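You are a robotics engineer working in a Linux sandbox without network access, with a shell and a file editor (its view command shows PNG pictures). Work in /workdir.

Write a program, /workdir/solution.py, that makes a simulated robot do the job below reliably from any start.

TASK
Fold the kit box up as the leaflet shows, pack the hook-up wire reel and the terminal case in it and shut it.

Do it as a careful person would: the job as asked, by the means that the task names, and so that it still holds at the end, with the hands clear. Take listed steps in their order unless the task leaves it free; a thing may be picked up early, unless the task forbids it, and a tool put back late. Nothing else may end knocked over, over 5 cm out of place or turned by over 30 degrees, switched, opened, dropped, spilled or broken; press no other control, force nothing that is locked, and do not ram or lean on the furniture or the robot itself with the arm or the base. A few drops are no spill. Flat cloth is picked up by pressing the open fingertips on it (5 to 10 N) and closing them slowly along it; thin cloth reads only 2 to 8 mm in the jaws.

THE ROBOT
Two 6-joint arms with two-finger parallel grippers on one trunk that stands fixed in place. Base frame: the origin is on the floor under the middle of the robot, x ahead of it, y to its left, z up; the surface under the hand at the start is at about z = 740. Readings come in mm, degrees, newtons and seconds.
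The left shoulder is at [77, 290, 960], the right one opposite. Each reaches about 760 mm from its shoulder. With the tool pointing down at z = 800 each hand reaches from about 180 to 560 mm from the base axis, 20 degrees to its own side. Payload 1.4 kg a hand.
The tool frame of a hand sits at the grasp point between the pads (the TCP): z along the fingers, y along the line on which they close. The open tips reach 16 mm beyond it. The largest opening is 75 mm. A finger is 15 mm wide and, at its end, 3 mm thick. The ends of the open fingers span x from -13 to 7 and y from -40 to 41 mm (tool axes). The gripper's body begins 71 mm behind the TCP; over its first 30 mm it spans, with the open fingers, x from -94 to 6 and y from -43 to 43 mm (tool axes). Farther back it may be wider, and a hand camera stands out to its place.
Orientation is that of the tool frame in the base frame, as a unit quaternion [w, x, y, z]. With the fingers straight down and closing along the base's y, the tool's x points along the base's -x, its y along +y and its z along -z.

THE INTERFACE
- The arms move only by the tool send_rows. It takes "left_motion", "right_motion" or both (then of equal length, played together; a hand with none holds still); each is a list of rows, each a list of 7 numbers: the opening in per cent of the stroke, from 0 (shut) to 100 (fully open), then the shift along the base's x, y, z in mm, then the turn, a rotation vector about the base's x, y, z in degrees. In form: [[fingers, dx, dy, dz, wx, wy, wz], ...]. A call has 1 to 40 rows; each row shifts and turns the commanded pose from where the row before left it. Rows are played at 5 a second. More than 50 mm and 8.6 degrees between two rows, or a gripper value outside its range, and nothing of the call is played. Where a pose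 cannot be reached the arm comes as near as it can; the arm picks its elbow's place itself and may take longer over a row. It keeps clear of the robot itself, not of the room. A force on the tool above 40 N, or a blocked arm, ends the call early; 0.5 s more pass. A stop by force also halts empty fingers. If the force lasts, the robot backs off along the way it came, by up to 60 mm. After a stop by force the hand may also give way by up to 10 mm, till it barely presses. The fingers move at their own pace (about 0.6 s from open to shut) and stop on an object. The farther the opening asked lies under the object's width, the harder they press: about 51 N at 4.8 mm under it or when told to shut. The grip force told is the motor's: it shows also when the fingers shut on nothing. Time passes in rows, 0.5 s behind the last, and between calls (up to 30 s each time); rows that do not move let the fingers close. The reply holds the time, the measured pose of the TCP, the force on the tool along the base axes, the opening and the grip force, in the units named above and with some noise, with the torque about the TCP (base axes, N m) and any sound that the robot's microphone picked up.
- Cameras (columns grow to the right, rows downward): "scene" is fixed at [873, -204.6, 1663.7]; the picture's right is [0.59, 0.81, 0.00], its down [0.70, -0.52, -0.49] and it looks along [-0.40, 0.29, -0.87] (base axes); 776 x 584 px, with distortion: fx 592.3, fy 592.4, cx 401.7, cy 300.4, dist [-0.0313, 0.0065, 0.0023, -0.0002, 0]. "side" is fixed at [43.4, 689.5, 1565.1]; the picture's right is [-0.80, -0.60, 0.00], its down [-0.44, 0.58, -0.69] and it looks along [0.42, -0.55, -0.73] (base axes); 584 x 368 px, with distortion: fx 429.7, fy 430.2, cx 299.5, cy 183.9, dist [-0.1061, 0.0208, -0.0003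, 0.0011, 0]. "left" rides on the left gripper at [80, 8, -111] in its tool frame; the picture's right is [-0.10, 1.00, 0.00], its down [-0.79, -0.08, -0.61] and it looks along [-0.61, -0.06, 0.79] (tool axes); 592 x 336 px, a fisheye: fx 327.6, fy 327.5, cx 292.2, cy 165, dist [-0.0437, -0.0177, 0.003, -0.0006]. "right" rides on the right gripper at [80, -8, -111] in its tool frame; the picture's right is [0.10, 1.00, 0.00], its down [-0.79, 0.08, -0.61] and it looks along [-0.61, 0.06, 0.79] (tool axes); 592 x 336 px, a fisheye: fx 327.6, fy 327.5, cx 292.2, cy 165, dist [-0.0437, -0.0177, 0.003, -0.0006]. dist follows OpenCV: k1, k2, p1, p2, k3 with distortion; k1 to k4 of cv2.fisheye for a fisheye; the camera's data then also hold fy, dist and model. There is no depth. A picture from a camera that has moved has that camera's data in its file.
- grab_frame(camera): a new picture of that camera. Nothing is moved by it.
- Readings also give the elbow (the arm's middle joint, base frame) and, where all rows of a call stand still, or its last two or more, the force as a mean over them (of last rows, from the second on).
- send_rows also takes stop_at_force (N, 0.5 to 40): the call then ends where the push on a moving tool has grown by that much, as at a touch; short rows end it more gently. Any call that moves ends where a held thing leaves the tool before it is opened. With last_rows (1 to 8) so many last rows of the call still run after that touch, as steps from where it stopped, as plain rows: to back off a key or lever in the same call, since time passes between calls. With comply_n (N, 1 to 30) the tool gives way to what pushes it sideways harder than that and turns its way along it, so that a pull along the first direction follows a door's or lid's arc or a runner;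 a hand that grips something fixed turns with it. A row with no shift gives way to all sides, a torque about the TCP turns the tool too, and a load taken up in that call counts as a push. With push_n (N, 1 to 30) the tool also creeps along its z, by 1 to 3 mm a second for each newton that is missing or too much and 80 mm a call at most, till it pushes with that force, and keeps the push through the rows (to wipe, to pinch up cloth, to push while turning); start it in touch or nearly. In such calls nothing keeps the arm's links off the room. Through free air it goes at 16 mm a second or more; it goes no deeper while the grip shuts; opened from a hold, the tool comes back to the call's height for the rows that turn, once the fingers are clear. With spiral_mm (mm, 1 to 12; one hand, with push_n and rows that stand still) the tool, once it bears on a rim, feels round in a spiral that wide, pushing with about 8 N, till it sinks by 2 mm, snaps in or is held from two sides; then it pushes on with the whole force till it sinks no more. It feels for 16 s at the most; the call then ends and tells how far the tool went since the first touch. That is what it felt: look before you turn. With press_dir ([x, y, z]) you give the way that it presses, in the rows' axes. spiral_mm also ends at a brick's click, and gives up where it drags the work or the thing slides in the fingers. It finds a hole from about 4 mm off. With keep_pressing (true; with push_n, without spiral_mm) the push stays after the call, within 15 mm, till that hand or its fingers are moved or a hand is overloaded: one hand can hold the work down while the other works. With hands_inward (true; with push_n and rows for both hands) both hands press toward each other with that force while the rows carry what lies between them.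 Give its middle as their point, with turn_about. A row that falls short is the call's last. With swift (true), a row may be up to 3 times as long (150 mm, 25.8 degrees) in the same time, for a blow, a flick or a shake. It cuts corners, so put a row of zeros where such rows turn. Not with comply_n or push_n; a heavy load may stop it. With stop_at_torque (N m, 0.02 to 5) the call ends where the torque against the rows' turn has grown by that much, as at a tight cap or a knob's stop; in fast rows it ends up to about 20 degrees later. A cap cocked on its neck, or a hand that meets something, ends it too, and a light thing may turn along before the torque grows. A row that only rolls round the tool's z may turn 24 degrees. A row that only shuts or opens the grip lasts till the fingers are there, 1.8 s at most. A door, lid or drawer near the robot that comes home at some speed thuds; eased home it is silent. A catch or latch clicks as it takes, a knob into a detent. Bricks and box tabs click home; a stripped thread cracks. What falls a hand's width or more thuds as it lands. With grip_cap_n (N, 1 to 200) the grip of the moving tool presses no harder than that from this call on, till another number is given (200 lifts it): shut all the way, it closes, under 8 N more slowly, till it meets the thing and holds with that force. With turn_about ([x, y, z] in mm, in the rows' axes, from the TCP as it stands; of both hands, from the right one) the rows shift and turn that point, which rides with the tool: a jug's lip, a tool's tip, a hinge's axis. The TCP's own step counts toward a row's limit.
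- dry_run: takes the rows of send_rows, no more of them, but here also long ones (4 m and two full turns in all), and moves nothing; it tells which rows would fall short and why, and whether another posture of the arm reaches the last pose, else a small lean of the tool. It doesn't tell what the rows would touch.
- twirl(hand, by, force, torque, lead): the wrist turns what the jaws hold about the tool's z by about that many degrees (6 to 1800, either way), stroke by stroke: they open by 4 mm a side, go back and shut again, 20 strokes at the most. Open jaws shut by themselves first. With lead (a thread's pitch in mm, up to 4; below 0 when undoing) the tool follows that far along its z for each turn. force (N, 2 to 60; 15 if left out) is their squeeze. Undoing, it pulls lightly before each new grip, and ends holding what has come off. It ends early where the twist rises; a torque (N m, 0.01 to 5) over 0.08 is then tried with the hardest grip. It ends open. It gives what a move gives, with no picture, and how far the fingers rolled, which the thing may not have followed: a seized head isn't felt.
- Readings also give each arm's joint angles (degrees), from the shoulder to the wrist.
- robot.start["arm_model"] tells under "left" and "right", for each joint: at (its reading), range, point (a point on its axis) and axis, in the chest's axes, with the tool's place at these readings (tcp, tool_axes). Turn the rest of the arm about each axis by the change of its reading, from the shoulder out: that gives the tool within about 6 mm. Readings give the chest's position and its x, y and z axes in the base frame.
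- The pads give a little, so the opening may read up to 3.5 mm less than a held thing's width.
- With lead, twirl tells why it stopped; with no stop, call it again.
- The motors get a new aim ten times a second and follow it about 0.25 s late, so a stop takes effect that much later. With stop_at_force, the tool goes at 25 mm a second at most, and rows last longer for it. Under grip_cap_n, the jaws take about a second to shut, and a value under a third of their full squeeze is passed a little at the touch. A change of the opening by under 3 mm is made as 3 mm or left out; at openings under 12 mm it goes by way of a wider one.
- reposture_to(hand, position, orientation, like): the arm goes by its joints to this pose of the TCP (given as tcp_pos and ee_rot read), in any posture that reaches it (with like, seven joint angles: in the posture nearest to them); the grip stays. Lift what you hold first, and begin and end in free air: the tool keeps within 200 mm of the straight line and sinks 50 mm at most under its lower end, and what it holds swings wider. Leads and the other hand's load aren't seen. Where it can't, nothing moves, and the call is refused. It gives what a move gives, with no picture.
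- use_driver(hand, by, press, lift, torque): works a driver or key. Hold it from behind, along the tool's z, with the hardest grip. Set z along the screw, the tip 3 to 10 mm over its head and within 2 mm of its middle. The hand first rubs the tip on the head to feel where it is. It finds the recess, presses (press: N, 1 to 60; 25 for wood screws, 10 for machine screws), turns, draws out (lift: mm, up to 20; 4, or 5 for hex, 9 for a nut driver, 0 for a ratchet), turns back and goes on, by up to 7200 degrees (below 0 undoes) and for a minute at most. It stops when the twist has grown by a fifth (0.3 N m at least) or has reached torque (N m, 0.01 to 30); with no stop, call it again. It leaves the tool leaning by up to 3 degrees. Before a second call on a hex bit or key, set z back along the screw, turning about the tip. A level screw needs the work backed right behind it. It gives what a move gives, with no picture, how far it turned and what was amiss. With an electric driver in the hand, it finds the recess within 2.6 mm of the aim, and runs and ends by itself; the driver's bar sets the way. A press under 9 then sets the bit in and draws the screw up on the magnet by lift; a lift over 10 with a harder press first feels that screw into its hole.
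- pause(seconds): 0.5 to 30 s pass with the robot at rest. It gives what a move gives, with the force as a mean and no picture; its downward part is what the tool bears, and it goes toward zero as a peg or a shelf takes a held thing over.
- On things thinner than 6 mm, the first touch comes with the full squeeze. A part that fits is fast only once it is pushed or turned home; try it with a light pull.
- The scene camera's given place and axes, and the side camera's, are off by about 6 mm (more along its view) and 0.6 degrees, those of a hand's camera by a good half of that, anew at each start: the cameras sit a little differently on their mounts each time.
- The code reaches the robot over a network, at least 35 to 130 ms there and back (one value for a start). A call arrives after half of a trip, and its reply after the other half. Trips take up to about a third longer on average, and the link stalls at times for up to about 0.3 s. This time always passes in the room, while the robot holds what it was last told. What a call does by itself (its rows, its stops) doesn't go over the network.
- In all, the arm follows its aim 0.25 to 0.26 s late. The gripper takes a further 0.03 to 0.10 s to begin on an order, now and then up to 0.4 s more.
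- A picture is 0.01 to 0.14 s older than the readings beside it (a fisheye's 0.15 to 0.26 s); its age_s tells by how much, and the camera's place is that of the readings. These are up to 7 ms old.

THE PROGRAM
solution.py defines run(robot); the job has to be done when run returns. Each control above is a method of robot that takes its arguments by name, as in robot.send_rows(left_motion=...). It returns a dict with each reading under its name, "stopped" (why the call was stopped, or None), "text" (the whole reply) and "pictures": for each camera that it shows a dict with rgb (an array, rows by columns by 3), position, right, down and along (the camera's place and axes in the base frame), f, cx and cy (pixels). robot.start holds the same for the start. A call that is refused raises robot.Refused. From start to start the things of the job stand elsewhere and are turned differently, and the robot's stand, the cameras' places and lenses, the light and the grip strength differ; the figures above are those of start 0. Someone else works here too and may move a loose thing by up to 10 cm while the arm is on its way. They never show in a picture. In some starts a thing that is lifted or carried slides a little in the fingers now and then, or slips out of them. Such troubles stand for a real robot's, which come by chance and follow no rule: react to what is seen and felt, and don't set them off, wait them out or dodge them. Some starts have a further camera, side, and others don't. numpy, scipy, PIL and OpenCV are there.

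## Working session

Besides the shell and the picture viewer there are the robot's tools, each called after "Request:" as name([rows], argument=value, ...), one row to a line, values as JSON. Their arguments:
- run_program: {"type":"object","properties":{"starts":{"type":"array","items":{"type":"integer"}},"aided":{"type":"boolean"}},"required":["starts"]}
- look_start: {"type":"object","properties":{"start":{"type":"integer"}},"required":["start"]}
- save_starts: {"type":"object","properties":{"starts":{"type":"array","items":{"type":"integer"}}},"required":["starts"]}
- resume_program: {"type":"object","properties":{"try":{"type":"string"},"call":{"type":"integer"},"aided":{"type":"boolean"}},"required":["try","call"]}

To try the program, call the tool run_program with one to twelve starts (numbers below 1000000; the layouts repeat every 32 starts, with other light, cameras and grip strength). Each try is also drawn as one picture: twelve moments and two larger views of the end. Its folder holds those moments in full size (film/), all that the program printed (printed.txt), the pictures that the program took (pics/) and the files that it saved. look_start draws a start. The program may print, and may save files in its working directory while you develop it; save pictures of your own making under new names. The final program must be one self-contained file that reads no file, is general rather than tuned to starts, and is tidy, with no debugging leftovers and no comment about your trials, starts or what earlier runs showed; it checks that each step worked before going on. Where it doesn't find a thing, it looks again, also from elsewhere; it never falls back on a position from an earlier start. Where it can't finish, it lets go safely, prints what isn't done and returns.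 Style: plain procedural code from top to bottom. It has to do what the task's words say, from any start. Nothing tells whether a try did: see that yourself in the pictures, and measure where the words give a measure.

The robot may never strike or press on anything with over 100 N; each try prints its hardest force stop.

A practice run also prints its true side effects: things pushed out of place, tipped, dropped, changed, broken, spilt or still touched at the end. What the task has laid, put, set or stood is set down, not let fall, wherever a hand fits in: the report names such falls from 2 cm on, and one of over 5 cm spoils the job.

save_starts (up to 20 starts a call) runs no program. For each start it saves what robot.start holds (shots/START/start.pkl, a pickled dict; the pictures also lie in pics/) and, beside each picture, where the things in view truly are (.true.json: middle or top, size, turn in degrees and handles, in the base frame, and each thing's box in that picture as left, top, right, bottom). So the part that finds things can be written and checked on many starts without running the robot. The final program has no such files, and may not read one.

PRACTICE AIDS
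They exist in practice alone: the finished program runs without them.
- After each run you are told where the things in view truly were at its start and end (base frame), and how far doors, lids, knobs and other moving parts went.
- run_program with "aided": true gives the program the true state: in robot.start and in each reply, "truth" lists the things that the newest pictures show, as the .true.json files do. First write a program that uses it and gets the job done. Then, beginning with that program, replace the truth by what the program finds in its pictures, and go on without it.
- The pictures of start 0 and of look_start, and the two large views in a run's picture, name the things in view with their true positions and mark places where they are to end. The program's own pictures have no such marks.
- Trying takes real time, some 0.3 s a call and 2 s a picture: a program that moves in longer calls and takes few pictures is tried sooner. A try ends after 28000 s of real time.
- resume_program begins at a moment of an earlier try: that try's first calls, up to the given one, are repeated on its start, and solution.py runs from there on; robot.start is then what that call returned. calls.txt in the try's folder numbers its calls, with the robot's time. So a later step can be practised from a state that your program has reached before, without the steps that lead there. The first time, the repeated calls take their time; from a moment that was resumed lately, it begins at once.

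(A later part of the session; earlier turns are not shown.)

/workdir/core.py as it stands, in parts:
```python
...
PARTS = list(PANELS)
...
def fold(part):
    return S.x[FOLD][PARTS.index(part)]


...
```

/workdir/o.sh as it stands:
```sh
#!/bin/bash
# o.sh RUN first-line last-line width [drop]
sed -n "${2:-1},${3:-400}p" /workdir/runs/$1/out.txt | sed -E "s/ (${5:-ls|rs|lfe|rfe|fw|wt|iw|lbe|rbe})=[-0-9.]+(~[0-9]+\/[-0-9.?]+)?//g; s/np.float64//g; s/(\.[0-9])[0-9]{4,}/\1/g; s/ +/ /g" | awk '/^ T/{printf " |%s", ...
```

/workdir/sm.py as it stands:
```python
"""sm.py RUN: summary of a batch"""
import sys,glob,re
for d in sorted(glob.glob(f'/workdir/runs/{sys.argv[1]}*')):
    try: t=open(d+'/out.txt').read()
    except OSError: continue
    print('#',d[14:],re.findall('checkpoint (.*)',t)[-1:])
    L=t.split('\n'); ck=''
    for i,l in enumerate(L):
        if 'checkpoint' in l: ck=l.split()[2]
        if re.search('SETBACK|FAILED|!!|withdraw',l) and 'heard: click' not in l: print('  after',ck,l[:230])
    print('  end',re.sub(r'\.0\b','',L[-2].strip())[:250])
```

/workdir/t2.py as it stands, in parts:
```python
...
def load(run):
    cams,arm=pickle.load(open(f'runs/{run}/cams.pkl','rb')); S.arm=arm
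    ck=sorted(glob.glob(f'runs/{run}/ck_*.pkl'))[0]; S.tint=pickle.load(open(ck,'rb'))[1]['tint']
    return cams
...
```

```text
truly, at the end (base frame, mm): kit box middle [409.0, -7.0, 741.0], turned -92.0 degrees; hook-up wire reel middle [408.0, -36.0, 752.0], turned -68.0 degrees; kit box inside top [411.0, -7.0, 743.0], turned -92.0 degrees; terminal case middle [409.0, 21.0, 752.0], turned -93.0 degrees; kit box right side middle [406.0, -89.0, 766.0], turned to 89.7 degrees (shut 90.0, open 0.0); kit box right lid wing middle [411.0, -83.0, 770.0], turned to 95.7 degrees (shut 90.0, open 0.0); kit box right front ear middle [344.0, -57.0, 766.0], turned to 89.6 degrees (shut 90.0, open 0.0); kit box left side middle [412.0, 74.0, 766.0], turned to 89.6 degrees (shut 90.0, open 0.0); kit box left front ear middle [348.0, 48.0, 766.0], turned to 89.6 degrees (shut 90.0, open 0.0); kit box left lid wing middle [417.0, 69.0, 770.0], turned to 93.2 degrees (shut 90.0, open 0.0); kit box wall top middle [346.0, -5.0, 790.0], turned to 87.1 degrees (shut 90.0, open 0.0); kit box right back ear middle [470.0, -64.0, 766.0], turned to 89.4 degrees (shut 90.0, open 0.0); kit box front wall middle [342.0, -5.0, 766.0], turned to 89.4 degrees (shut 90.0, open 0.0); orange workshop t-shirt middle [559.0, -438.0, 776.0], its own corners (two of the hem, then the upper outer ends) [[564.0, -358.0, 742.0], [582.0, -434.0, 741.0], [461.0, -455.0, 741.0], [632.0, -378.0, 743.0]], the middle of its top edge [507.0, -529.0, 742.0], 17% lying open; kit box inner wall middle [349.0, -5.0, 766.0], turned to 92.0 degrees (shut 90.0, open 0.0); kit box lid flap middle [354.0, -5.0, 766.0], turned to 85.5 degrees (shut 90.0, open 0.0)
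truly, parts that move: kit box right side turns from 90 (shut) to 0 (open) degrees: -0 at the start, -0 to 141.6 on the way, 89.7 at the end; kit box right front ear turns from 90 (shut) to 0 (open) degrees: -0 at the start, -14.6 to 147.2 on the way, 89.6 at the end; kit box right back ear turns from 90 (shut) to 0 (open) degrees: 0 at the start, -14.6 to 145.6 on the way, 89.4 at the end; kit box front wall turns from 90 (shut) to 0 (open) degrees: -0 at the start, -0 to 91.6 on the way, 89.4 at the end; kit box wall top turns from 90 (shut) to 0 (open) degrees: -0 at the start, -0 to 96.5 on the way, 87.1 at the end; kit box inner wall turns from 90 (shut) to 0 (open) degrees: 0 at the start, 0 to 109.3 on the way, 92 at the end; kit box left front ear turns from 90 (shut) to 0 (open) degrees: -0 at the start, -15.8 to 150.5 on the way, 89.6 at the end; kit box back wall turns from 90 (shut) to 0 (open) degrees: -0 at the start, -0.8 to 90.5 on the way, 87.5 at the end

start 57: the program ran to its end; ended at 572 s after 327 calls; force stops 0; side effects: none; picture: runs/072_start57/film.png
truly, at the start (base frame, mm): kit box middle [444.0, 25.0, 741.0], turned -115.0 degrees; hook-up wire reel middle [361.0, -179.0, 749.0], turned -83.0 degrees; kit box inside top [445.0, 24.0, 743.0], turned -115.0 degrees; terminal case middle [386.0, 272.0, 749.0], turned -109.0 degrees; kit box left front ear middle [404.0, 160.0, 741.0], turned to -0.0 degrees (shut 90.0, open 0.0); kit box inner wall middle [312.0, 86.0, 741.0], turned to 0.0 degrees (shut 90.0, open 0.0); kit box wall top middle [336.0, 75.0, 741.0], turned to -0.0 degrees (shut 90.0, open 0.0); kit box front wall middle [361.0, 63.0, 741.0], turned to -0.0 degrees (shut 90.0, open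 0.0); kit box left side middle [488.0, 121.0, 741.0], turned to -0.0 degrees (shut 90.0, open 0.0); kit box right front ear middle [315.0, -32.0, 741.0], turned to -0.0 degrees (shut 90.0, open 0.0); kit box left back ear middle [570.0, 83.0, 741.0], turned to 0.0 degrees (shut 90.0, open 0.0); orange workshop t-shirt middle [609.0, -439.0, 776.0], its own corners (two of the hem, then the upper outer ends) [[613.0, -358.0, 742.0], [632.0, -434.0, 741.0], [511.0, -455.0, 741.0], [682.0, -378.0, 743.0]], the middle of its top edge [557.0, -529.0, 742.0], 17% lying open; kit box right side middle [399.0, -71.0, 741.0], turned to -0.0 degrees (shut 90.0, open 0.0); kit box back wall middle [526.0, -13.0, 741.0], turned to -0.0 degrees (shut 90.0, open 0.0); kit box right back ear middle [481.0, -108.0, 741.0], turned to 0.0 degrees (shut 90.0, open 0.0); kit box left lid wing middle [646.0, 36.0, 741.0], turned to 0.0 degrees (shut 90.0, open 0.0)
truly, at the end (base frame, mm): kit box middle [377.0, -8.0, 741.0], turned -89.0 degrees; hook-up wire reel middle [306.0, -256.0, 749.0], turned -97.0 degrees; kit box inside top [379.0, -8.0, 743.0], turned -89.0 degrees; terminal case middle [299.0, 253.0, 749.0], turned 116.0 degrees; kit box right side middle [378.0, -90.0, 766.0], turned to 89.0 degrees (shut 90.0, open 0.0); kit box right front ear middle [314.0, -62.0, 766.0], turned to 89.6 degrees (shut 90.0, open 0.0); kit box left side middle [376.0, 73.0, 766.0], turned to 90.8 degrees (shut 90.0, open 0.0); kit box left front ear middle [313.0, 43.0, 765.0], turned to 89.6 degrees (shut 90.0, open 0.0); kit box wall top middle [313.0, -9.0, 790.0], turned to 88.0 degrees (shut 90.0, open 0.0); kit box right back ear middle [445.0, -63.0, 766.0], turned to 81.0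 degrees (shut 90.0, open 0.0); kit box front wall middle [310.0, -9.0, 766.0], turned to 89.4 degrees (shut 90.0, open 0.0); kit box inner wall middle [317.0, -9.0, 766.0], turned to 91.2 degrees (shut 90.0, open 0.0); kit box right lid wing middle [535.0, -101.0, 795.0], turned to 1.0 degrees (shut 90.0, open 0.0); kit box left back ear middle [442.0, 47.0, 765.0], turned to 85.5 degrees (shut 90.0, open 0.0); kit box left lid wing middle [533.0, 88.0, 795.0], turned to 0.2 degrees (shut 90.0, open 0.0); orange workshop t-shirt middle [609.0, -439.0, 776.0], its own corners (two of the hem, then the upper outer ends) [[613.0, -358.0, 742.0], [632.0, -434.0, 741.0], [511.0, -455.0, 741.0], [682.0, -378.0, 743.0]], the middle of its top edge [557.0, -529.0, 742.0], 17% lying open
truly, parts that move: kit box left front ear turns from 90 (shut) to 0 (open) degrees: -0 at the start, -17.2 to 149.9 on the way, 89.6 at the end; kit box inner wall turns from 90 (shut) to 0 (open) degrees: 0 at the start, 0 to 109.5 on the way, 91.2 at the end; kit box wall top turns from 90 (shut) to 0 (open) degrees: -0 at the start, -0 to 96 on the way, 88 at the end; kit box front wall turns from 90 (shut) to 0 (open) degrees: -0 at the start, -0 to 91.7 on the way, 89.4 at the end; kit box left side turns from 90 (shut) to 0 (open) degrees: -0 at the start, -0 to 142.3 on the way, 90.8 at the end; kit box right front ear turns from 90 (shut) to 0 (open) degrees: -0 at the start, -13.6 to 150.7 on the way, 89.6 at the end; kit box left back ear turns from 90 (shut) to 0 (open) degrees: 0 at the start, -17.2 to 145.5 on the way, 85.5 at the end; kit box right side turns from 90 (shut) to 0 (open) degrees: -0 at the start, -0 to 141.1 on the way, 89 at the end

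start 58: the program ran to its end; ended at 821 s after 448 calls; force stops 0; side effects: none; picture: runs/072_start58/film.png
truly, at the start (base frame, mm): kit box middle [412.0, 110.0, 741.0], turned -89.0 degrees; hook-up wire reel middle [328.0, -179.0, 749.0], turned -95.0 degrees; kit box inside top [414.0, 110.0, 743.0], turned -89.0 degrees; terminal case middle [302.0, 286.0, 749.0], turned -80.0 degrees; kit box right front ear middle [321.0, 3.0, 741.0], turned to -0.0 degrees (shut 90.0, open 0.0); kit box inner wall middle [267.0, 108.0, 741.0], turned to 0.0 degrees (shut 90.0, open 0.0); kit box wall top middle [294.0, 109.0, 741.0], turned to -0.0 degrees (shut 90.0, open 0.0); kit box right side middle [414.0, 4.0, 741.0], turned to -0.0 degrees (shut 90.0, open 0.0); kit box front wall middle [322.0, 109.0, 741.0], turned to -0.0 degrees (shut 90.0, open 0.0); kit box left front ear middle [319.0, 214.0, 741.0], turned to -0.0 degrees (shut 90.0, open 0.0); kit box left side middle [411.0, 215.0, 741.0], turned to -0.0 degrees (shut 90.0, open 0.0); kit box right back ear middle [504.0, 5.0, 741.0], turned to 0.0 degrees (shut 90.0, open 0.0); kit box back wall middle [503.0, 111.0, 741.0], turned to -0.0 degrees (shut 90.0, open 0.0); kit box left back ear middle [502.0, 216.0, 741.0], turned to 0.0 degrees (shut 90.0, open 0.0); kit box right lid wing middle [593.0, 17.0, 741.0], turned to 0.0 degrees (shut 90.0, open 0.0); kit box lid middle [589.0, 112.0, 741.0], turned to -0.0 degrees (shut 90.0, open 0.0)
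truly, at the end (base frame, mm): kit box middle [393.0, -7.0, 741.0], turned -91.0 degrees; hook-up wire reel middle [393.0, -37.0, 752.0], turned -84.0 degrees; kit box inside top [394.0, -7.0, 743.0], turned -91.0 degrees; terminal case middle [397.0, 18.0, 761.0], turned -93.0 degrees; kit box right side middle [391.0, -89.0, 766.0], turned to 89.6 degrees (shut 90.0, open 0.0); kit box right lid wing middle [396.0, -82.0, 771.0], turned to 96.9 degrees (shut 90.0, open 0.0); kit box right front ear middle [328.0, -59.0, 766.0], turned to 89.6 degrees (shut 90.0, open 0.0); kit box left side middle [394.0, 74.0, 766.0], turned to 89.5 degrees (shut 90.0, open 0.0); kit box left lid wing middle [398.0, 68.0, 771.0], turned to 95.8 degrees (shut 90.0, open 0.0); kit box left front ear middle [330.0, 46.0, 766.0], turned to 89.6 degrees (shut 90.0, open 0.0); kit box wall top middle [329.0, -6.0, 790.0], turned to 88.0 degrees (shut 90.0, open 0.0); kit box right back ear middle [455.0, -63.0, 766.0], turned to 89.4 degrees (shut 90.0, open 0.0); kit box front wall middle [326.0, -6.0, 766.0], turned to 89.4 degrees (shut 90.0, open 0.0); kit box lid flap middle [337.0, -6.0, 768.0], turned to 86.4 degrees (shut 90.0, open 0.0); kit box inner wall middle [333.0, -6.0, 766.0], turned to 91.2 degrees (shut 90.0, open 0.0); kit box lid middle [400.0, -8.0, 789.0], turned to 93.3 degrees (shut 90.0, open 0.0)
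truly, parts that move: kit box right front ear turns from 90 (shut) to 0 (open) degrees: -0 at the start, -19.6 to 148.1 on the way, 89.6 at the end; kit box inner wall turns from 90 (shut) to 0 (open) degrees: 0 at the start, 0 to 107.4 on the way, 91.2 at the end; kit box wall top turns from 90 (shut) to 0 (open) degrees: -0 at the start, -0 to 98.4 on the way, 88 at the end; kit box right side turns from 90 (shut) to 0 (open) degrees: -0 at the start, -0 to 143.2 on the way, 89.6 at the end; kit box front wall turns from 90 (shut) to 0 (open) degrees: -0 at the start, -0 to 91.1 on the way, 89.4 at the end; kit box left front ear turns from 90 (shut) to 0 (open) degrees: -0 at the start, -21.4 to 146.4 on the way, 89.6 at the end; kit box left side turns from 90 (shut) to 0 (open) degrees: -0 at the start, -0 to 143.9 on the way, 89.5 at the end; kit box right back ear turns from 90 (shut) to 0 (open) degrees: 0 at the start, -19.6 to 146 on the way, 89.4 at the end

start 59: the program ran to its end; ended at 848 s after 476 calls; force stops 0; side effects: none; picture: runs/072_start59/film.png
truly, at the start (base frame, mm): kit box middle [397.0, -43.0, 741.0], turned -50.0 degrees; hook-up wire reel middle [379.0, -276.0, 749.0], turned -78.0 degrees; kit box inside top [398.0, -42.0, 743.0], turned -50.0 degrees; terminal case middle [382.0, 205.0, 749.0], turned -96.0 degrees; kit box right front ear middle [393.0, -183.0, 741.0], turned to -0.0 degrees (shut 90.0, open 0.0); kit box wall top middle [306.0, -119.0, 741.0], turned to -0.0 degrees (shut 90.0, open 0.0); kit box inner wall middle [285.0, -136.0, 741.0], turned to 0.0 degrees (shut 90.0, open 0.0); kit box front wall middle [327.0, -101.0, 741.0], turned to -0.0 degrees (shut 90.0, open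 0.0); kit box left side middle [330.0, 38.0, 741.0], turned to -0.0 degrees (shut 90.0, open 0.0); kit box left back ear middle [399.0, 95.0, 741.0], turned to 0.0 degrees (shut 90.0, open 0.0); kit box right side middle [464.0, -125.0, 741.0], turned to -0.0 degrees (shut 90.0, open 0.0); kit box left front ear middle [259.0, -21.0, 741.0], turned to -0.0 degrees (shut 90.0, open 0.0); kit box left lid wing middle [474.0, 144.0, 741.0], turned to 0.0 degrees (shut 90.0, open 0.0); kit box back wall middle [467.0, 15.0, 741.0], turned to -0.0 degrees (shut 90.0, open 0.0); kit box right back ear middle [534.0, -67.0, 741.0], turned to 0.0 degrees (shut 90.0, open 0.0); kit box lid middle [533.0, 69.0, 741.0], turned to -0.0 degrees (shut 90.0, open 0.0)
truly, at the end (base frame, mm): kit box middle [412.0, -15.0, 741.0], turned -95.0 degrees; hook-up wire reel middle [408.0, -45.0, 752.0], turned -51.0 degrees; kit box inside top [414.0, -15.0, 743.0], turned -95.0 degrees; terminal case middle [411.0, 12.0, 752.0], turned -95.0 degrees; kit box right side middle [404.0, -96.0, 766.0], turned to 89.7 degrees (shut 90.0, open 0.0); kit box right lid wing middle [409.0, -91.0, 771.0], turned to 91.5 degrees (shut 90.0, open 0.0); kit box right front ear middle [344.0, -61.0, 766.0], turned to 89.6 degrees (shut 90.0, open 0.0); kit box left front ear middle [354.0, 43.0, 766.0], turned to 89.6 degrees (shut 90.0, open 0.0); kit box left side middle [420.0, 67.0, 766.0], turned to 89.7 degrees (shut 90.0, open 0.0); kit box left lid wing middle [423.0, 60.0, 771.0], turned to 94.4 degrees (shut 90.0, open 0.0); kit box wall top middle [349.0, -9.0, 790.0], turned to 84.5 degrees (shut 90.0, open 0.0); kit box right back ear middle [470.0, -75.0, 766.0], turned to 89.4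 degrees (shut 90.0, open 0.0); kit box lid flap middle [357.0, -10.0, 769.0], turned to 86.5 degrees (shut 90.0, open 0.0); kit box front wall middle [345.0, -8.0, 766.0], turned to 89.4 degrees (shut 90.0, open 0.0); kit box inner wall middle [352.0, -9.0, 766.0], turned to 94.6 degrees (shut 90.0, open 0.0); kit box lid middle [419.0, -15.0, 789.0], turned to 93.2 degrees (shut 90.0, open 0.0)
truly, parts that move: kit box right front ear turns from 90 (shut) to 0 (open) degrees: -0 at the start, -14.6 to 150.4 on the way, 89.6 at the end; kit box wall top turns from 90 (shut) to 0 (open) degrees: -0 at the start, -2.2 to 84.8 on the way, 84.5 at the end; kit box inner wall turns from 90 (shut) to 0 (open) degrees: 0 at the start, -1.8 to 107.7 on the way, 94.6 at the end; kit box front wall turns from 90 (shut) to 0 (open) degrees: -0 at the start, -0 to 90.7 on the way, 89.4 at the end; kit box left side turns from 90 (shut) to 0 (open) degrees: -0 at the start, -0 to 141 on the way, 89.7 at the end; kit box left back ear turns from 90 (shut) to 0 (open) degrees: 0 at the start, -13.4 to 146.7 on the way, 89.4 at the end; kit box right side turns from 90 (shut) to 0 (open) degrees: -0 at the start, -0 to 141.5 on the way, 89.7 at the end; kit box left front ear turns from 90 (shut) to 0 (open) degrees: -0 at the start, -13.4 to 151.8 on the way, 89.6 at the end

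start 60: the program ran to its end; ended at 834 s after 457 calls; force stops 0; side effects: none; picture: runs/072_start60/film.png
truly, at the start (base frame, mm): kit box middle [363.0, -56.0, 741.0], turned -100.0 degrees; hook-up wire reel middle [360.0, -267.0, 749.0], turned -83.0 degrees; kit box inside top [365.0, -56.0, 743.0], turned -100.0 degrees; terminal case middle [391.0, 222.0, 749.0], turned -119.0 degrees; kit box right side middle [345.0, -160.0, 741.0], turned to -0.0 degrees (shut 90.0, open 0.0); kit box right front ear middle [254.0, -144.0, 741.0], turned to -0.0 degrees (shut 90.0, open 0.0); kit box right back ear middle [434.0, -175.0, 741.0], turned to 0.0 degrees (shut 90.0, open 0.0); kit box front wall middle [273.0, -40.0, 741.0], turned to -0.0 degrees (shut 90.0, open 0.0); kit box back wall middle [452.0, -71.0, 741.0], turned to -0.0 degrees (shut 90.0, open 0.0); kit box right lid wing middle [524.0, -179.0, 741.0], turned to 0.0 degrees (shut 90.0, open 0.0); kit box wall top middle [247.0, -36.0, 741.0], turned to -0.0 degrees (shut 90.0, open 0.0); kit box inner wall middle [220.0, -31.0, 741.0], turned to -0.0 degrees (shut 90.0, open 0.0); yellow patch lead middle [320.0, 658.0, 742.0]; kit box lid middle [537.0, -85.0, 741.0], turned to -0.0 degrees (shut 90.0, open 0.0); yellow plug middle [427.0, 634.0, 746.0], turned -90.0 degrees; kit box left side middle [381.0, 48.0, 741.0], turned to -0.0 degrees (shut 90.0, open 0.0)
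truly, at the end (base frame, mm): kit box middle [403.0, -14.0, 741.0], turned -95.0 degrees; hook-up wire reel middle [401.0, -42.0, 752.0], turned -59.0 degrees; kit box inside top [405.0, -14.0, 743.0], turned -95.0 degrees; terminal case middle [406.0, 16.0, 752.0], turned -96.0 degrees; kit box right side middle [396.0, -95.0, 766.0], turned to 89.7 degrees (shut 90.0, open 0.0); kit box right lid wing middle [402.0, -89.0, 768.0], turned to 96.3 degrees (shut 90.0, open 0.0); kit box right front ear middle [335.0, -61.0, 766.0], turned to 89.6 degrees (shut 90.0, open 0.0); kit box left front ear middle [345.0, 44.0, 766.0], turned to 89.6 degrees (shut 90.0, open 0.0); kit box left side middle [410.0, 67.0, 766.0], turned to 89.7 degrees (shut 90.0, open 0.0); kit box left lid wing middle [415.0, 61.0, 768.0], turned to 93.7 degrees (shut 90.0, open 0.0); kit box wall top middle [340.0, -9.0, 790.0], turned to 88.1 degrees (shut 90.0, open 0.0); kit box right back ear middle [462.0, -74.0, 766.0], turned to 89.5 degrees (shut 90.0, open 0.0); kit box front wall middle [337.0, -8.0, 766.0], turned to 89.4 degrees (shut 90.0, open 0.0); kit box inner wall middle [344.0, -9.0, 766.0], turned to 91.1 degrees (shut 90.0, open 0.0); kit box lid flap middle [348.0, -9.0, 764.0], turned to 84.3 degrees (shut 90.0, open 0.0); kit box lid middle [410.0, -15.0, 786.0], turned to 95.4 degrees (shut 90.0, open 0.0)
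truly, parts that move: kit box right side turns from 90 (shut) to 0 (open) degrees: -0 at the start, -0 to 142.3 on the way, 89.7 at the end; kit box right front ear turns from 90 (shut) to 0 (open) degrees: -0 at the start, -17.1 to 150.4 on the way, 89.6 at the end; kit box right back ear turns from 90 (shut) to 0 (open) degrees: 0 at the start, -17.1 to 146.4 on the way, 89.5 at the end; kit box front wall turns from 90 (shut) to 0 (open) degrees: -0 at the start, -0 to 91.2 on the way, 89.4 at the end; kit box back wall turns from 90 (shut) to 0 (open) degrees: -0 at the start, -0.8 to 90.5 on the way, 87.6 at the end; kit box right lid wing turns from 90 (shut) to 0 (open) degrees: 0 at the start, -3.1 to 162.6 on the way, 96.3 at the end; kit box wall top turns from 90 (shut) to 0 (open) degrees: -0 at the start, -0 to 97.2 on the way, 88.1 at the end; kit box inner wall turns from 90 (shut) to 0 (open) degrees: -0 at the start, -0 to 107.2 on the way, 91.1 at the end

start 61: the program ran to its end; ended at 809 s after 429 calls; force stops 0; side effects: none; picture: runs/072_start61/film.png
truly, at the start (base frame, mm): kit box middle [343.0, 55.0, 741.0], turned -115.0 degrees; hook-up wire reel middle [337.0, -143.0, 749.0], turned -113.0 degrees; kit box inside top [344.0, 54.0, 743.0], turned -115.0 degrees; terminal case middle [302.0, 286.0, 749.0], turned -77.0 degrees; kit box right side middle [298.0, -41.0, 741.0], turned to -0.0 degrees (shut 90.0, open 0.0); kit box right front ear middle [214.0, -2.0, 741.0], turned to -0.0 degrees (shut 90.0, open 0.0); kit box left front ear middle [303.0, 190.0, 741.0], turned to -0.0 degrees (shut 90.0, open 0.0); kit box right back ear middle [380.0, -79.0, 741.0], turned to 0.0 degrees (shut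 90.0, open 0.0); kit box left side middle [387.0, 151.0, 741.0], turned to -0.0 degrees (shut 90.0, open 0.0); kit box front wall middle [260.0, 93.0, 741.0], turned to -0.0 degrees (shut 90.0, open 0.0); kit box wall top middle [235.0, 105.0, 741.0], turned to -0.0 degrees (shut 90.0, open 0.0); kit box back wall middle [425.0, 17.0, 741.0], turned to -0.0 degrees (shut 90.0, open 0.0); kit box inner wall middle [211.0, 116.0, 741.0], turned to 0.0 degrees (shut 90.0, open 0.0); kit box right lid wing middle [465.0, -106.0, 741.0], turned to 0.0 degrees (shut 90.0, open 0.0); kit box left back ear middle [469.0, 113.0, 741.0], turned to 0.0 degrees (shut 90.0, open 0.0); kit box lid middle [503.0, -19.0, 741.0], turned to -0.0 degrees (shut 90.0, open 0.0)
truly, at the end (base frame, mm): kit box middle [403.0, -17.0, 741.0], turned -94.0 degrees; hook-up wire reel middle [401.0, -45.0, 752.0], turned -112.0 degrees; kit box inside top [405.0, -18.0, 743.0], turned -94.0 degrees; terminal case middle [404.0, 16.0, 752.0], turned -94.0 degrees; kit box right side middle [398.0, -99.0, 766.0], turned to 89.7 degrees (shut 90.0, open 0.0); kit box right lid wing middle [403.0, -93.0, 768.0], turned to 96.5 degrees (shut 90.0, open 0.0); kit box right front ear middle [336.0, -65.0, 766.0], turned to 89.6 degrees (shut 90.0, open 0.0); kit box left side middle [409.0, 64.0, 766.0], turned to 89.7 degrees (shut 90.0, open 0.0); kit box left front ear middle [344.0, 39.0, 766.0], turned to 89.6 degrees (shut 90.0, open 0.0); kit box left lid wing middle [414.0, 58.0, 768.0], turned to 94.1 degrees (shut 90.0, open 0.0); kit box wall top middle [340.0, -13.0, 790.0], turned to 88.7 degrees (shut 90.0, open 0.0); kit box right back ear middle [463.0, -76.0, 766.0], turned to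 89.4 degrees (shut 90.0, open 0.0); kit box front wall middle [337.0, -13.0, 766.0], turned to 89.4 degrees (shut 90.0, open 0.0); kit box inner wall middle [344.0, -13.0, 766.0], turned to 90.4 degrees (shut 90.0, open 0.0); kit box lid flap middle [348.0, -13.0, 764.0], turned to 84.4 degrees (shut 90.0, open 0.0); kit box lid middle [410.0, -18.0, 786.0], turned to 95.2 degrees (shut 90.0, open 0.0)
truly, parts that move: kit box right side turns from 90 (shut) to 0 (open) degrees: -0 at the start, -0 to 142.5 on the way, 89.7 at the end; kit box right front ear turns from 90 (shut) to 0 (open) degrees: -0 at the start, -17.6 to 150.5 on the way, 89.6 at the end; kit box left front ear turns from 90 (shut) to 0 (open) degrees: -0 at the start, -13.4 to 149.2 on the way, 89.6 at the end; kit box right back ear turns from 90 (shut) to 0 (open) degrees: 0 at the start, -17.6 to 146.7 on the way, 89.4 at the end; kit box left side turns from 90 (shut) to 0 (open) degrees: -0 at the start, -0 to 141 on the way, 89.7 at the end; kit box front wall turns from 90 (shut) to 0 (open) degrees: -0 at the start, -0 to 91.5 on the way, 89.4 at the end; kit box wall top turns from 90 (shut) to 0 (open) degrees: -0 at the start, -0 to 96.2 on the way, 88.7 at the end; kit box back wall turns from 90 (shut) to 0 (open) degrees: -0 at the start, -0.8 to 90.5 on the way, 87.6 at the end

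start 41: the program ran to its end; ended at 566 s after 319 calls; force stops 0; side effects: none; picture: runs/072_start41/film.png
truly, at the start (base frame, mm): kit box middle [466.0, 84.0, 741.0], turned -109.0 degrees; hook-up wire reel middle [392.0, -109.0, 749.0], turned -95.0 degrees; kit box inside top [468.0, 83.0, 743.0], turned -109.0 degrees; terminal case middle [397.0, 383.0, 749.0], turned -88.0 degrees; kit box left front ear middle [414.0, 214.0, 741.0], turned to -0.0 degrees (shut 90.0, open 0.0); kit box inner wall middle [329.0, 132.0, 741.0], turned to 0.0 degrees (shut 90.0, open 0.0); kit box wall top middle [355.0, 123.0, 741.0], turned to -0.0 degrees (shut 90.0, open 0.0); kit box front wall middle [380.0, 114.0, 741.0], turned to -0.0 degrees (shut 90.0, open 0.0); kit box left side middle [501.0, 183.0, 741.0], turned to -0.0 degrees (shut 90.0, open 0.0); kit box right front ear middle [344.0, 15.0, 741.0], turned to -0.0 degrees (shut 90.0, open 0.0); kit box right side middle [431.0, -16.0, 741.0], turned to -0.0 degrees (shut 90.0, open 0.0); kit box left back ear middle [586.0, 153.0, 741.0], turned to 0.0 degrees (shut 90.0, open 0.0); orange workshop t-shirt middle [659.0, -388.0, 776.0], its own corners (two of the hem, then the upper outer ends) [[664.0, -308.0, 742.0], [682.0, -384.0, 741.0], [561.0, -405.0, 741.0], [732.0, -328.0, 743.0]], the middle of its top edge [607.0, -479.0, 742.0], 17% lying open; kit box back wall middle [552.0, 53.0, 741.0], turned to -0.0 degrees (shut 90.0, open 0.0); kit box right back ear middle [516.0, -46.0, 741.0], turned to 0.0 degrees (shut 90.0, open 0.0)
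truly, at the end (base frame, mm): kit box middle [371.0, -11.0, 741.0], turned -90.0 degrees; hook-up wire reel middle [295.0, -263.0, 749.0], turned -118.0 degrees; kit box inside top [373.0, -11.0, 743.0], turned -90.0 degrees; terminal case middle [299.0, 312.0, 749.0], turned -47.0 degrees; kit box right side middle [372.0, -92.0, 766.0], turned to 89.1 degrees (shut 90.0, open 0.0); kit box right front ear middle [308.0, -63.0, 766.0], turned to 89.6 degrees (shut 90.0, open 0.0); kit box left side middle [371.0, 70.0, 766.0], turned to 91.2 degrees (shut 90.0, open 0.0); kit box left front ear middle [308.0, 41.0, 765.0], turned to 89.6 degrees (shut 90.0, open 0.0); kit box wall top middle [308.0, -11.0, 790.0], turned to 89.5 degrees (shut 90.0, open 0.0); kit box right back ear middle [439.0, -66.0, 766.0], turned to 80.8 degrees (shut 90.0, open 0.0); kit box front wall middle [304.0, -11.0, 766.0], turned to 89.4 degrees (shut 90.0, open 0.0); kit box inner wall middle [312.0, -11.0, 766.0], turned to 89.7 degrees (shut 90.0, open 0.0); kit box right lid wing middle [527.0, -105.0, 796.0], turned to 1.1 degrees (shut 90.0, open 0.0); kit box left back ear middle [436.0, 44.0, 765.0], turned to 86.7 degrees (shut 90.0, open 0.0); kit box left lid wing middle [526.0, 85.0, 796.0], turned to 0.5 degrees (shut 90.0, open 0.0); kit box back wall middle [462.0, -10.0, 744.0], turned to 5.7 degrees (shut 90.0, open 0.0)
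truly, parts that move: kit box left front ear turns from 90 (shut) to 0 (open) degrees: -0 at the start, -17.8 to 150.5 on the way, 89.6 at the end; kit box inner wall turns from 90 (shut) to 0 (open) degrees: 0 at the start, 0 to 106.7 on the way, 89.7 at the end; kit box wall top turns from 90 (shut) to 0 (open) degrees: -0 at the start, -0 to 97.2 on the way, 89.5 at the end; kit box front wall turns from 90 (shut) to 0 (open) degrees: -0 at the start, -0 to 91.3 on the way, 89.4 at the end; kit box left side turns from 90 (shut) to 0 (open) degrees: -0 at the start, -0 to 142.5 on the way, 91.2 at the end; kit box right front ear turns from 90 (shut) to 0 (open) degrees: -0 at the start, -18.9 to 146.6 on the way, 89.6 at the end; kit box right side turns from 90 (shut) to 0 (open) degrees: -0 at the start, -0 to 142.9 on the way, 89.1 at the end; kit box left back ear turns from 90 (shut) to 0 (open) degrees: 0 at the start, -17.7 to 147.7 on the way, 86.7 at the end
```

```bash
cd /workdir; python3 sm.py 072 | grep -v "left the tool" | cut -c1-260
```

```text
# 072_start41 ['lock_front call 272 t=494.2 cpu=23']
  after lock_front [288] SETBACK the right hand has no hold of the card ['crease_lid:728', 'raise_back:714', 'check_pinch:41', 'check:37']
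  after lock_front [297] SETBACK the lid doesn't stand up ['crease_lid:741', 'check:37']
  after lock_front [312] SETBACK the lid doesn't stand up ['crease_lid:741', 'check:37']
  after lock_front FAILED GiveUp('it went wrong too often') ['attempt:947']
  end T bw=5.7 fw=89.4 iw=89.7 lbe=86.7 lfe=89.6 ls=91.2 rbe=80.8 rfe=89.6 rlw=1.1 rs=89.1 wt=89.5 box=(371, -11, 741, 0, 0)
# 072_start51 ['finish call 444 t=792.6 cpu=33']
  end T fw=89.4 iw=91.6 lfe=89.6 llw=95.1 ls=89.7 l=94.8 lf=84.8 rbe=89.4 rfe=89.6 rlw=94.6 rs=89.7 wt=87.5 box=(394, -24, 741, -5, 0)
# 072_start52 ['finish call 457 t=805.2 cpu=33']
  end T fw=89.4 iw=91.3 lfe=89.6 llw=93.8 ls=89.7 l=95.2 lf=84.5 rbe=89.4 rfe=89.6 rlw=96.1 rs=89.7 wt=87.8 box=(412, -23, 741, -3, 0)
# 072_start53 ['finish call 426 t=805.7 cpu=32']
  end T fw=89.4 iw=91.3 lfe=89.6 llw=94.6 ls=90.1 l=95.5 lf=84.2 rbe=89.5 rfe=89.6 rlw=96 rs=89.8 wt=87.8 box=(396, -19, 741, -6, 0)
# 072_start54 ['finish call 431 t=779.3 cpu=31']
  end T fw=89.4 iw=91.3 lfe=89.6 llw=92.5 ls=89.6 l=94.5 lf=85.2 rbe=89.4 rfe=89.6 rlw=96.1 rs=89.7 wt=87.8 box=(403, -9, 741, -7, 0)
# 072_start55 ['finish call 459 t=840.1 cpu=33']
  end T fw=89.4 iw=91.4 lfe=89.6 llw=94.2 ls=89.7 l=94.1 lf=85.6 rbe=89.4 rfe=89.6 rlw=96 rs=89.7 wt=87.7 box=(400, -12, 741, -4, 0)
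# 072_start56 ['finish call 449 t=799.7 cpu=33']
  end T fw=89.4 iw=92 lfe=89.6 llw=93.2 ls=89.6 lf=85.5 rbe=89.4 rfe=89.6 rlw=95.7 rs=89.7 wt=87.1 box=(409, -7, 741, -2, 0)
# 072_start57 ['lock_front call 280 t=501.3 cpu=23']
  after lock_front [296] SETBACK the right hand has no hold of the card ['crease_lid:728', 'raise_back:714', 'check_pinch:41', 'check:37']
  after lock_front [305] SETBACK the lid doesn't stand up ['crease_lid:741', 'check:37']
  after lock_front [320] SETBACK the lid doesn't stand up ['crease_lid:741', 'check:37']
  after lock_front FAILED GiveUp('it went wrong too often') ['attempt:947']
  end T fw=89.4 iw=91.2 lbe=85.5 lfe=89.6 ls=90.8 rbe=81 rfe=89.6 rlw=1 rs=89 wt=88 box=(377, -8, 741, 1, 0)
# 072_start58 ['finish call 447 t=821.1 cpu=33']
  end T fw=89.4 iw=91.2 lfe=89.6 llw=95.8 ls=89.5 l=93.3 lf=86.4 rbe=89.4 rfe=89.6 rlw=96.9 rs=89.6 wt=88 box=(393, -7, 741, -1, 0)
# 072_start59 ['finish call 475 t=847.5 cpu=37']
  after tip_tray [237] SETBACK the finger has lost the front wall ['lock_front:618', 'roll_front:560', 'check:37']
  end T fw=89.4 iw=94.6 lfe=89.6 llw=94.4 ls=89.7 l=93.2 lf=86.5 rbe=89.4 rfe=89.6 rlw=91.5 rs=89.7 wt=84.5 box=(412, -15, 741, -5, 0)
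# 072_start60 ['finish call 456 t=834.2 cpu=40']
  after clear_itemreel [51] SETBACK the terminal case isn't where it was ['clear_item:232', 'pick:190', 'check:37']
  end T fw=89.4 iw=91.1 lfe=89.6 llw=93.7 ls=89.7 l=95.4 lf=84.3 rbe=89.5 rfe=89.6 rlw=96.3 rs=89.7 wt=88.1 box=(403, -14, 741, -5, 0)
# 072_start61 ['finish call 428 t=808.5 cpu=31']
  end T fw=89.4 iw=90.4 lfe=89.6 llw=94.1 ls=89.7 l=95.2 lf=84.4 rbe=89.4 rfe=89.6 rlw=96.5 rs=89.7 wt=88.7 box=(403, -17, 741, -4, 0)
```

```bash
cd /workdir && n=$(grep -n "checkpoint lock_front" runs/072_start57/out.txt | cut -d: -f1); ./o.sh 072_start57 $n 400 250 'rs|lfe|rfe|fw|wt|iw'
```

```text
== checkpoint lock_front call 280 t=501.3 cpu=23
[283] look l 134/240 off0.00 box [455.6 -17.7 -0.9] err [-3.4 -6.7 -0.9] rbe=82~0/79.9
[286] lifted l: tip[-28.8 84. 69.7] lag[-0.8 1.7 -2.3] F[ 1.5 -0.3 -1.9] w2.0 | T bw=-0.7 box=(377.0, -7.0, 788.0, 1.0, 1)
[289] under l: tip[-29.2 84.1 69.7] lag[-1.2 1.8 -2.3] F[ 1.4 -0.7 -0.9] w2.0 r: tip[209.5 -92.6 45.8] lag[ 0.5 -0.3 -1.8] F[-1.1 -0.8 -0.4] w43.9 | T box=(376.0, -7.0, 788.0, 1.0, 1)
[293] up l: tip[-29.3 81.3 23.4] lag[-1.3 -1.1 -0.6] F[ 0.3 0.9 15.9] w2.0 r: tip[ 38.4 -103.3 117.5] lag[-6.2 -0.6 -3.7] F[ 3.6 -0.1 -0.4] w44.2 | T lbe=85.8 ls=91.0 l=95.6 rbe=81.0 rlw=4.7 box=(376.0, -9.0, 746.0, 0.0, 3)
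[295] pinched l: tip[-29.3 81.4 23.4] lag[-1.3 -1. -0.6] F[ 0.2 0.7 15.3] w2.0 r: tip[ 51.9 -105.3 124.2] lag[-11.8 -3.3 -8.6] F[ 1.3 0.6 -0.9] w0.0 | T bw=6.2 l=43.6 rlw=1.0 box=(377.0, -8.0, 745.0, 0.0, 3)
[296] SETBACK the right hand has no hold of the card ['crease_lid:728', 'raise_back:714', 'check_pinch:41', 'check:37'] | T 
[304] look l 181/294 off0.00 box [372.7 -13.6 -0.1] err [-4.3 -5.6 -1.1] lbe=84~1/85.5 rbe=82~1/81.0 bw=4~1/5.9 l=44~1/? rlw=-0~0/1.0
[305] look r 182/289 off0.00 box [372.6 -13.2 -0.3] err [-4.4 -5.2 -1.3] lbe=84~1/85.5 rbe=81~1/81.0 bw=4~1/5.9 l=44~1/? rlw=-0~0/1.0
[305] SETBACK the lid doesn't stand up ['crease_lid:741', 'check:37'] | T box=(377.0, -8.0, 741.0, 1.0, 0)
 items [([306.0, -256.0, 749.0], -7.0, 0), ([299.0, 253.0, 749.0], 206.0, 0)]
 items [([306.0, -256.0, 749.0], -7.0, 0), ([299.0, 253.0, 749.0], 206.0, 0)]
 items [([306.0, -256.0, 749.0], -7.0, 0), ([299.0, 253.0, 749.0], 206.0, 0)]
 items [([306.0, -256.0, 749.0], -7.0, 0), ([299.0, 253.0, 749.0], 206.0, 0)]
[319] look l 179/277 off0.00 box [373.2 -14.3 0. ] err [-3.8 -6.3 -1. ] ls=93~1/90.8 lbe=83~1/85.5 rbe=80~1/81.0 bw=4~1/5.9 l=45~1/? rlw=-0~0/1.0
[320] look r 178/284 off0.00 box [372.3 -13.8 -0.3] err [-4.7 -5.8 -1.3] ls=93~0/90.8 lbe=83~1/85.5 rbe=80~1/81.0 bw=4~1/5.9 l=45~1/? rlw=-0~0/1.0
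[320] SETBACK the lid doesn't stand up ['crease_lid:741', 'check:37'] | T 
FAILED GiveUp('it went wrong too often') ['attempt:947'] | T lbe=85.5 ls=90.8 rbe=81.0 rlw=1.0 box=(377.0, -8.0, 741.0, 1.0, 0)
```

```bash
cd /workdir && cat > t14.py <<'E'
import pickle,glob,sys,numpy as np
import task,core
from core import *
pat,names,parts=sys.argv[1],sys.argv[2].split(','),sys.argv[3].split(',')
short={''.join(w[0] for w in p.split()):p for p in PARTS}
for d in sorted(glob.glob(f'runs/{pat}')):
    o=[]
    for name in names:
        try: n,st,T,tn=pickle.load(open(f'{d}/ck_{name}.pkl','rb'))
        except OSError: continue
        vars(S).update(st)
        o.append(' '.join(f"{fold(short[p]):3.0f}/{T['kit box '+short[p]]['now']:4.1f}" for p in parts))
    print(d[5:],' | '.join(o))
E
python3 t14.py '0[67][26]_start*' fold_earRb,fold_earLb,fold_earLf,tip_tray,lock_front rbe,lbe
```

```text
062_start5 
066_start36  86/86.0  -8/-7.2 |  86/86.0  86/86.4 |  84/85.9  85/86.3 |  84/85.9  85/86.2 |  84/81.8  85/85.5
066_start40  85/85.5  -7/-5.4 |  85/85.4  84/85.0 |  85/85.3  84/84.9 |  85/85.3  84/84.8 |  85/84.8  84/84.3
066_start41 
066_start42  85/85.6  -3/-0.5 |  85/85.6  84/85.1 |  85/85.5  83/85.0 |  85/85.5  83/84.9 |  85/83.6  83/84.3
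066_start43  87/87.3  -3/-1.5 |  86/87.3  85/85.3 |  85/87.2  84/85.0 |  85/86.9  84/84.5 |  85/85.2  84/84.0
066_start44  87/87.4  -3/-0.8 |  87/87.4  85/86.2 |  87/87.3  84/86.1 |  87/87.3  84/86.1 |  87/86.7  84/85.5
066_start45 
066_start46  86/86.9  -7/-5.5 |  87/86.9  84/84.4 |  86/86.8  83/84.3 |  86/86.8  83/84.2 |  86/86.0  83/83.4
066_start47  86/86.5  -7/-6.1 |  85/86.5  86/85.9 |  85/86.4  84/85.8 |  85/86.3  84/85.7 |  84/85.8  84/85.2
066_start48  85/84.7  -7/-5.4 |  84/84.6  85/86.1 |  84/84.6  84/86.0 |  84/84.6  85/85.9 |  83/84.0  84/85.4
066_start49  86/86.7  -4/-3.1 |  86/86.7  86/86.4 |  86/86.6  85/86.3 |  86/86.6  85/86.2 |  86/86.1  85/85.7
066_start50  85/85.6  -6/-5.5 |  85/85.6  85/85.6 |  84/85.5  84/85.5 |  84/85.5  84/85.4 |  84/84.9  84/84.8
072_start41  84/84.4  -7/-5.3 |  84/84.4  85/86.7 |  83/84.3  85/86.5 |  83/84.3  85/86.5 |  83/79.7  85/85.9
072_start51  86/86.7  -3/-1.3 |  85/86.7  86/85.9 |  85/86.6  84/85.8 |  85/86.6  84/85.8 |  85/86.0  84/85.2
072_start52  87/87.1  -3/-0.8 |  86/87.1  85/85.5 |  85/87.0  84/85.4 |  85/87.0  84/85.3 |  85/86.4  84/84.7
072_start53  86/86.4  -9/-7.7 |  86/86.3  86/86.7 |  86/86.3  85/86.7 |  86/86.3  85/86.6 |  85/85.8  85/86.1
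072_start54  85/85.2  -9/-7.4 |  84/85.2  86/86.6 |  84/85.1  85/86.4 |  83/85.1  85/86.4 |  83/84.6  85/86.0
072_start55  86/86.6  -4/-2.6 |  86/86.6  85/85.3 |  85/86.5  84/85.2 |  85/86.5  84/85.2 |  85/83.0  84/84.5
072_start56  85/85.5  -4/-2.6 |  85/85.4  87/87.1 |  85/85.4  86/87.0 |  84/85.4  86/87.0 |  84/84.6  85/86.2
072_start57  85/84.9  -6/-4.7 |  84/84.8  85/85.5 |  83/84.8  84/85.4 |  83/84.8  84/85.3 |  82/79.9  84/84.7
072_start58  87/85.7  -9/-7.9 |  86/85.7  85/85.8 |  86/85.6  84/85.7 |  85/85.6  84/85.7 |  85/85.1  84/85.2
072_start59  86/85.5  -3/-0.9 |  85/85.5  86/85.8 |  84/85.4  84/85.8 |  84/85.4  84/85.7 |  83/84.3  83/84.9
072_start60  85/86.0  -7/-5.7 |  85/86.0  86/86.9 |  85/85.9  85/86.8 |  85/85.9  85/86.7 |  85/85.2  85/86.0
072_start61  86/86.5  -2/-0.8 |  86/86.4  86/86.7 |  85/86.4  85/86.6 |  85/86.4  85/86.6 |  85/85.8  85/86.0
```

```bash
cd /workdir && for s in 57 41 52; do a=$(grep -n "checkpoint fold_sideR" runs/072_start$s/out.txt | cut -d: -f1); b=$(grep -n "checkpoint fold_earLb" runs/072_start$s/out.txt | cut -d: -f1); ./o.sh 072_start$s $a $b 250 'lfe|rfe|fw|wt|iw'; done
```

```text
== checkpoint fold_sideR call 156 t=249.2 cpu=20
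[162] held r: tip[ 30.2 -46.4 19.3] lag[-5.9 -3.4 -2.7] F[2.3 1.3 0.5] w0.0 | T rbe=144.4 rs=80.1 box=(349.0, -9.0, 741.0, -1.0, 0)
[169] look r 301/405 off0.00 box [345.5 -14.8 -2.1] err [-3.5 -5.8 -1.1] ls=87~0/84.0 rs=86~0/83.5 lbe=-6~0/-4.7 rbe=85~1/84.9
== checkpoint fold_earRb call 170 t=285.2 cpu=20
[176] held l: tip[28.3 45.7 19.3] lag[-7.8 2.7 -2.7] F[ 1.5 -1.4 -0.8] w0.0 | T lbe=145.3 ls=83.2 rbe=84.9 rs=83.5
[183] look l 292/395 off0.00 box [345.1 -13.7 -2. ] err [-3.9 -4.7 -1. ] ls=87~0/84.3 rs=85~0/83.5 lbe=85~1/85.5 rbe=84~1/84.8
== checkpoint fold_earLb call 184 t=322.2 cpu=21


== checkpoint fold_sideR call 156 t=248.4 cpu=20
[162] held r: tip[ 32. -45.3 18.8] lag[-4.1 -2.4 -3.2] F[2. 0.6 0. ] w0.0 | T rbe=143.6 rs=82.5
[169] look r 288/398 off0.00 box [341.1 -18.6 -1. ] err [3.1 0.4 0. ] ls=86~0/84.1 rs=87~0/84.6 lbe=-7~0/-5.3 rbe=84~1/84.4
== checkpoint fold_earRb call 170 t=284.9 cpu=20
[176] held l: tip[26.9 46.9 17.9] lag[-9.1 3.9 -4.1] F[ 1.7 -1.2 -0.8] w0.0 | T lbe=147.2 ls=81.2 rbe=84.4 rs=84.6
[183] look l 299/395 off0.00 box [340.3 -17.5 -1.1] err [ 2.3 1.5 -0.1] ls=87~0/84.4 rs=87~0/84.6 lbe=85~1/86.7
== checkpoint fold_earLb call 184 t=322.1 cpu=20


== checkpoint fold_sideR call 151 t=232.5 cpu=19
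[157] held r: tip[ 26.1 -46.3 19.2] lag[-10. -3.4 -2.8] F[ 3.2 1.4 -0.5] w0.0 | T rbe=148.1 rs=80.8
[164] look r 303/407 off0.00 box [349. -17.2 3.9] err [-9. 0.8 -0.1] ls=86~0/82.8 rs=85~0/83.4 lbe=-3~0/-0.8 rbe=87~1/87.1
== checkpoint fold_earRb call 165 t=268.2 cpu=20
[171] held l: tip[27.8 46.1 19.1] lag[-8.2 3.1 -2.9] F[ 1.9 -1.5 -0.1] w0.0 | T lbe=145.4 ls=81.5 rbe=87.1 rs=83.4
[178] look l 310/398 off0.00 box [348.5 -15.7 3.6] err [-9.5 2.3 -0.4] ls=87~0/83.1 rs=85~0/83.4 lbe=85~1/85.5 rbe=86~0/87.1
== checkpoint fold_earLb call 179 t=304.9 cpu=20
```

```bash
cd /workdir && for s in 072_start57 072_start41 066_start36 072_start55; do a=$(grep -n "checkpoint tip_tray" runs/$s/out.txt | cut -d: -f1); b=$(grep -n "checkpoint lock_front" runs/$s/out.txt | cut -d: -f1); ./o.sh $s $((a-1)) $b 400 'lfe|rfe|wt|iw|ls' | sed -E 's/ l: tip.*w[0-9.]+ \|/ |/' | grep -E "rbe|look|#" | cut -c1-200; echo; done
```

```text
[231] look r 191/294 off0.00 box [454.4 -14.4 -1. ] err [ 1.4 -4.4 -2. ] rs=85~0/83.9 lbe=84~0/85.3 rbe=83~0/84.8 fw=18~2/19.7
[236] (88, 8, 8, 2.7, 26) | T bw=0.1 fw=90.6 rbe=81.3 rs=83.9 box=(454.0, -10.0, 741.0, 0.0, 0)
[258] deep | T rbe=79.9 box=(451.0, -10.0, 741.0, 1.0, 0)
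[273] look r 140/270 off0.00 box [457.8 -15.7 -1.2] err [-1.2 -4.7 -1.2] rs=88~0/88.8 rbe=83~0/79.9 fw=88~1/89.5
[279] look l 210/275 off0.00 box [456.5 -16.5 -0.5] err [-2.5 -5.5 -0.5] rs=88~0/89.1 rbe=83~0/79.9 fw=90~1/89.4
[280] look r 230/273 off0.00 box [456. -18.4 -0.9] err [-3. -7.4 -0.9] rs=88~0/89.1 rbe=82~0/79.9 fw=90~1/89.4

[231] look r 188/292 off0.00 box [451.2 -6.7 -0.6] err [ 6.2 3.3 -0.6] rs=86~0/85.0 lbe=85~0/86.5 rbe=83~0/84.3 fw=19~2/19.8
[236] (88, 8, 8, 2.7, 26) | T bw=0.1 fw=90.0 rbe=80.1 rs=84.6 box=(445.0, -10.0, 741.0, -1.0, 0)
[265] look r 138/270 off0.00 box [453.9 -7.9 -0.3] err [ 4.9 3.1 -0.3] rs=88~0/88.7 lbe=85~0/85.9 rbe=83~0/79.7 fw=88~1/89.5
[271] look l 223/298 off0.00 box [454.5 -8.8 -0.1] err [ 5.5 2.2 -0.1] rs=88~0/89.2 lbe=85~0/85.9 rbe=83~0/79.7 fw=90~1/89.4
[272] look r 215/260 off0.00 box [454.3 -10.2 -0.2] err [ 5.3 0.8 -0.2] rs=88~0/89.2 lbe=85~0/85.9 rbe=83~0/79.7 fw=89~1/89.4

[231] look r 187/297 off0.00 box [454.4 -15.7 -1.4] err [16.4 2.3 -0.4] rs=86~0/84.9 lbe=85~0/86.2 rbe=84~0/85.9 fw=19~2/20.0
[236] (88, 8, 8, 2.7, 26) | T bw=0.1 fw=90.6 rbe=82.4 rs=84.9 box=(439.0, -18.0, 741.0, -1.0, 0)
[263] look r 135/271 off0.00 box [456.1 -15.4 -1.6] err [15.1 3.6 -0.6] rs=88~0/88.8 rbe=84~0/81.8 fw=88~1/89.5
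[269] look l 209/255 off0.00 box [452.9 -17.6 -1.1] err [11.9 1.4 -0.1] rs=88~0/89.2 rbe=84~0/81.8 fw=90~1/89.4
[270] look r 222/265 off0.00 box [452.7 -19.5 -1.4] err [11.7 -0.5 -0.4] rs=88~0/89.2 rbe=84~0/81.8 fw=90~1/89.4

[236] look r 199/296 off0.00 box [453.9 -15.3 -1.3] err [ 4.9 -1.3 -0.3] rs=86~0/85.0 lbe=84~0/85.2 rbe=85~0/86.5 fw=19~2/19.8
[243] (90, 35, 12, 4.2) | T fw=91.4 rbe=85.3
[253] deep | T rbe=83.0 box=(449.0, -16.0, 742.0, -1.0, 0)
[270] look r 137/271 off0.00 box [456.8 -16. -1.2] err [ 2.8 -1. -0.2] rs=88~0/88.7 rbe=85~0/83.0 fw=89~1/89.5
[276] look l 218/284 off0.00 box [456.3 -18.7 -0.4] err [ 2.3 -3.7 0.6] rbe=85~0/83.0 fw=90~1/89.4
[277] look r 222/272 off0.00 box [455.4 -19.6 -1. ] err [ 1.4 -4.6 0. ] rbe=85~0/83.0 fw=90~1/89.4
```

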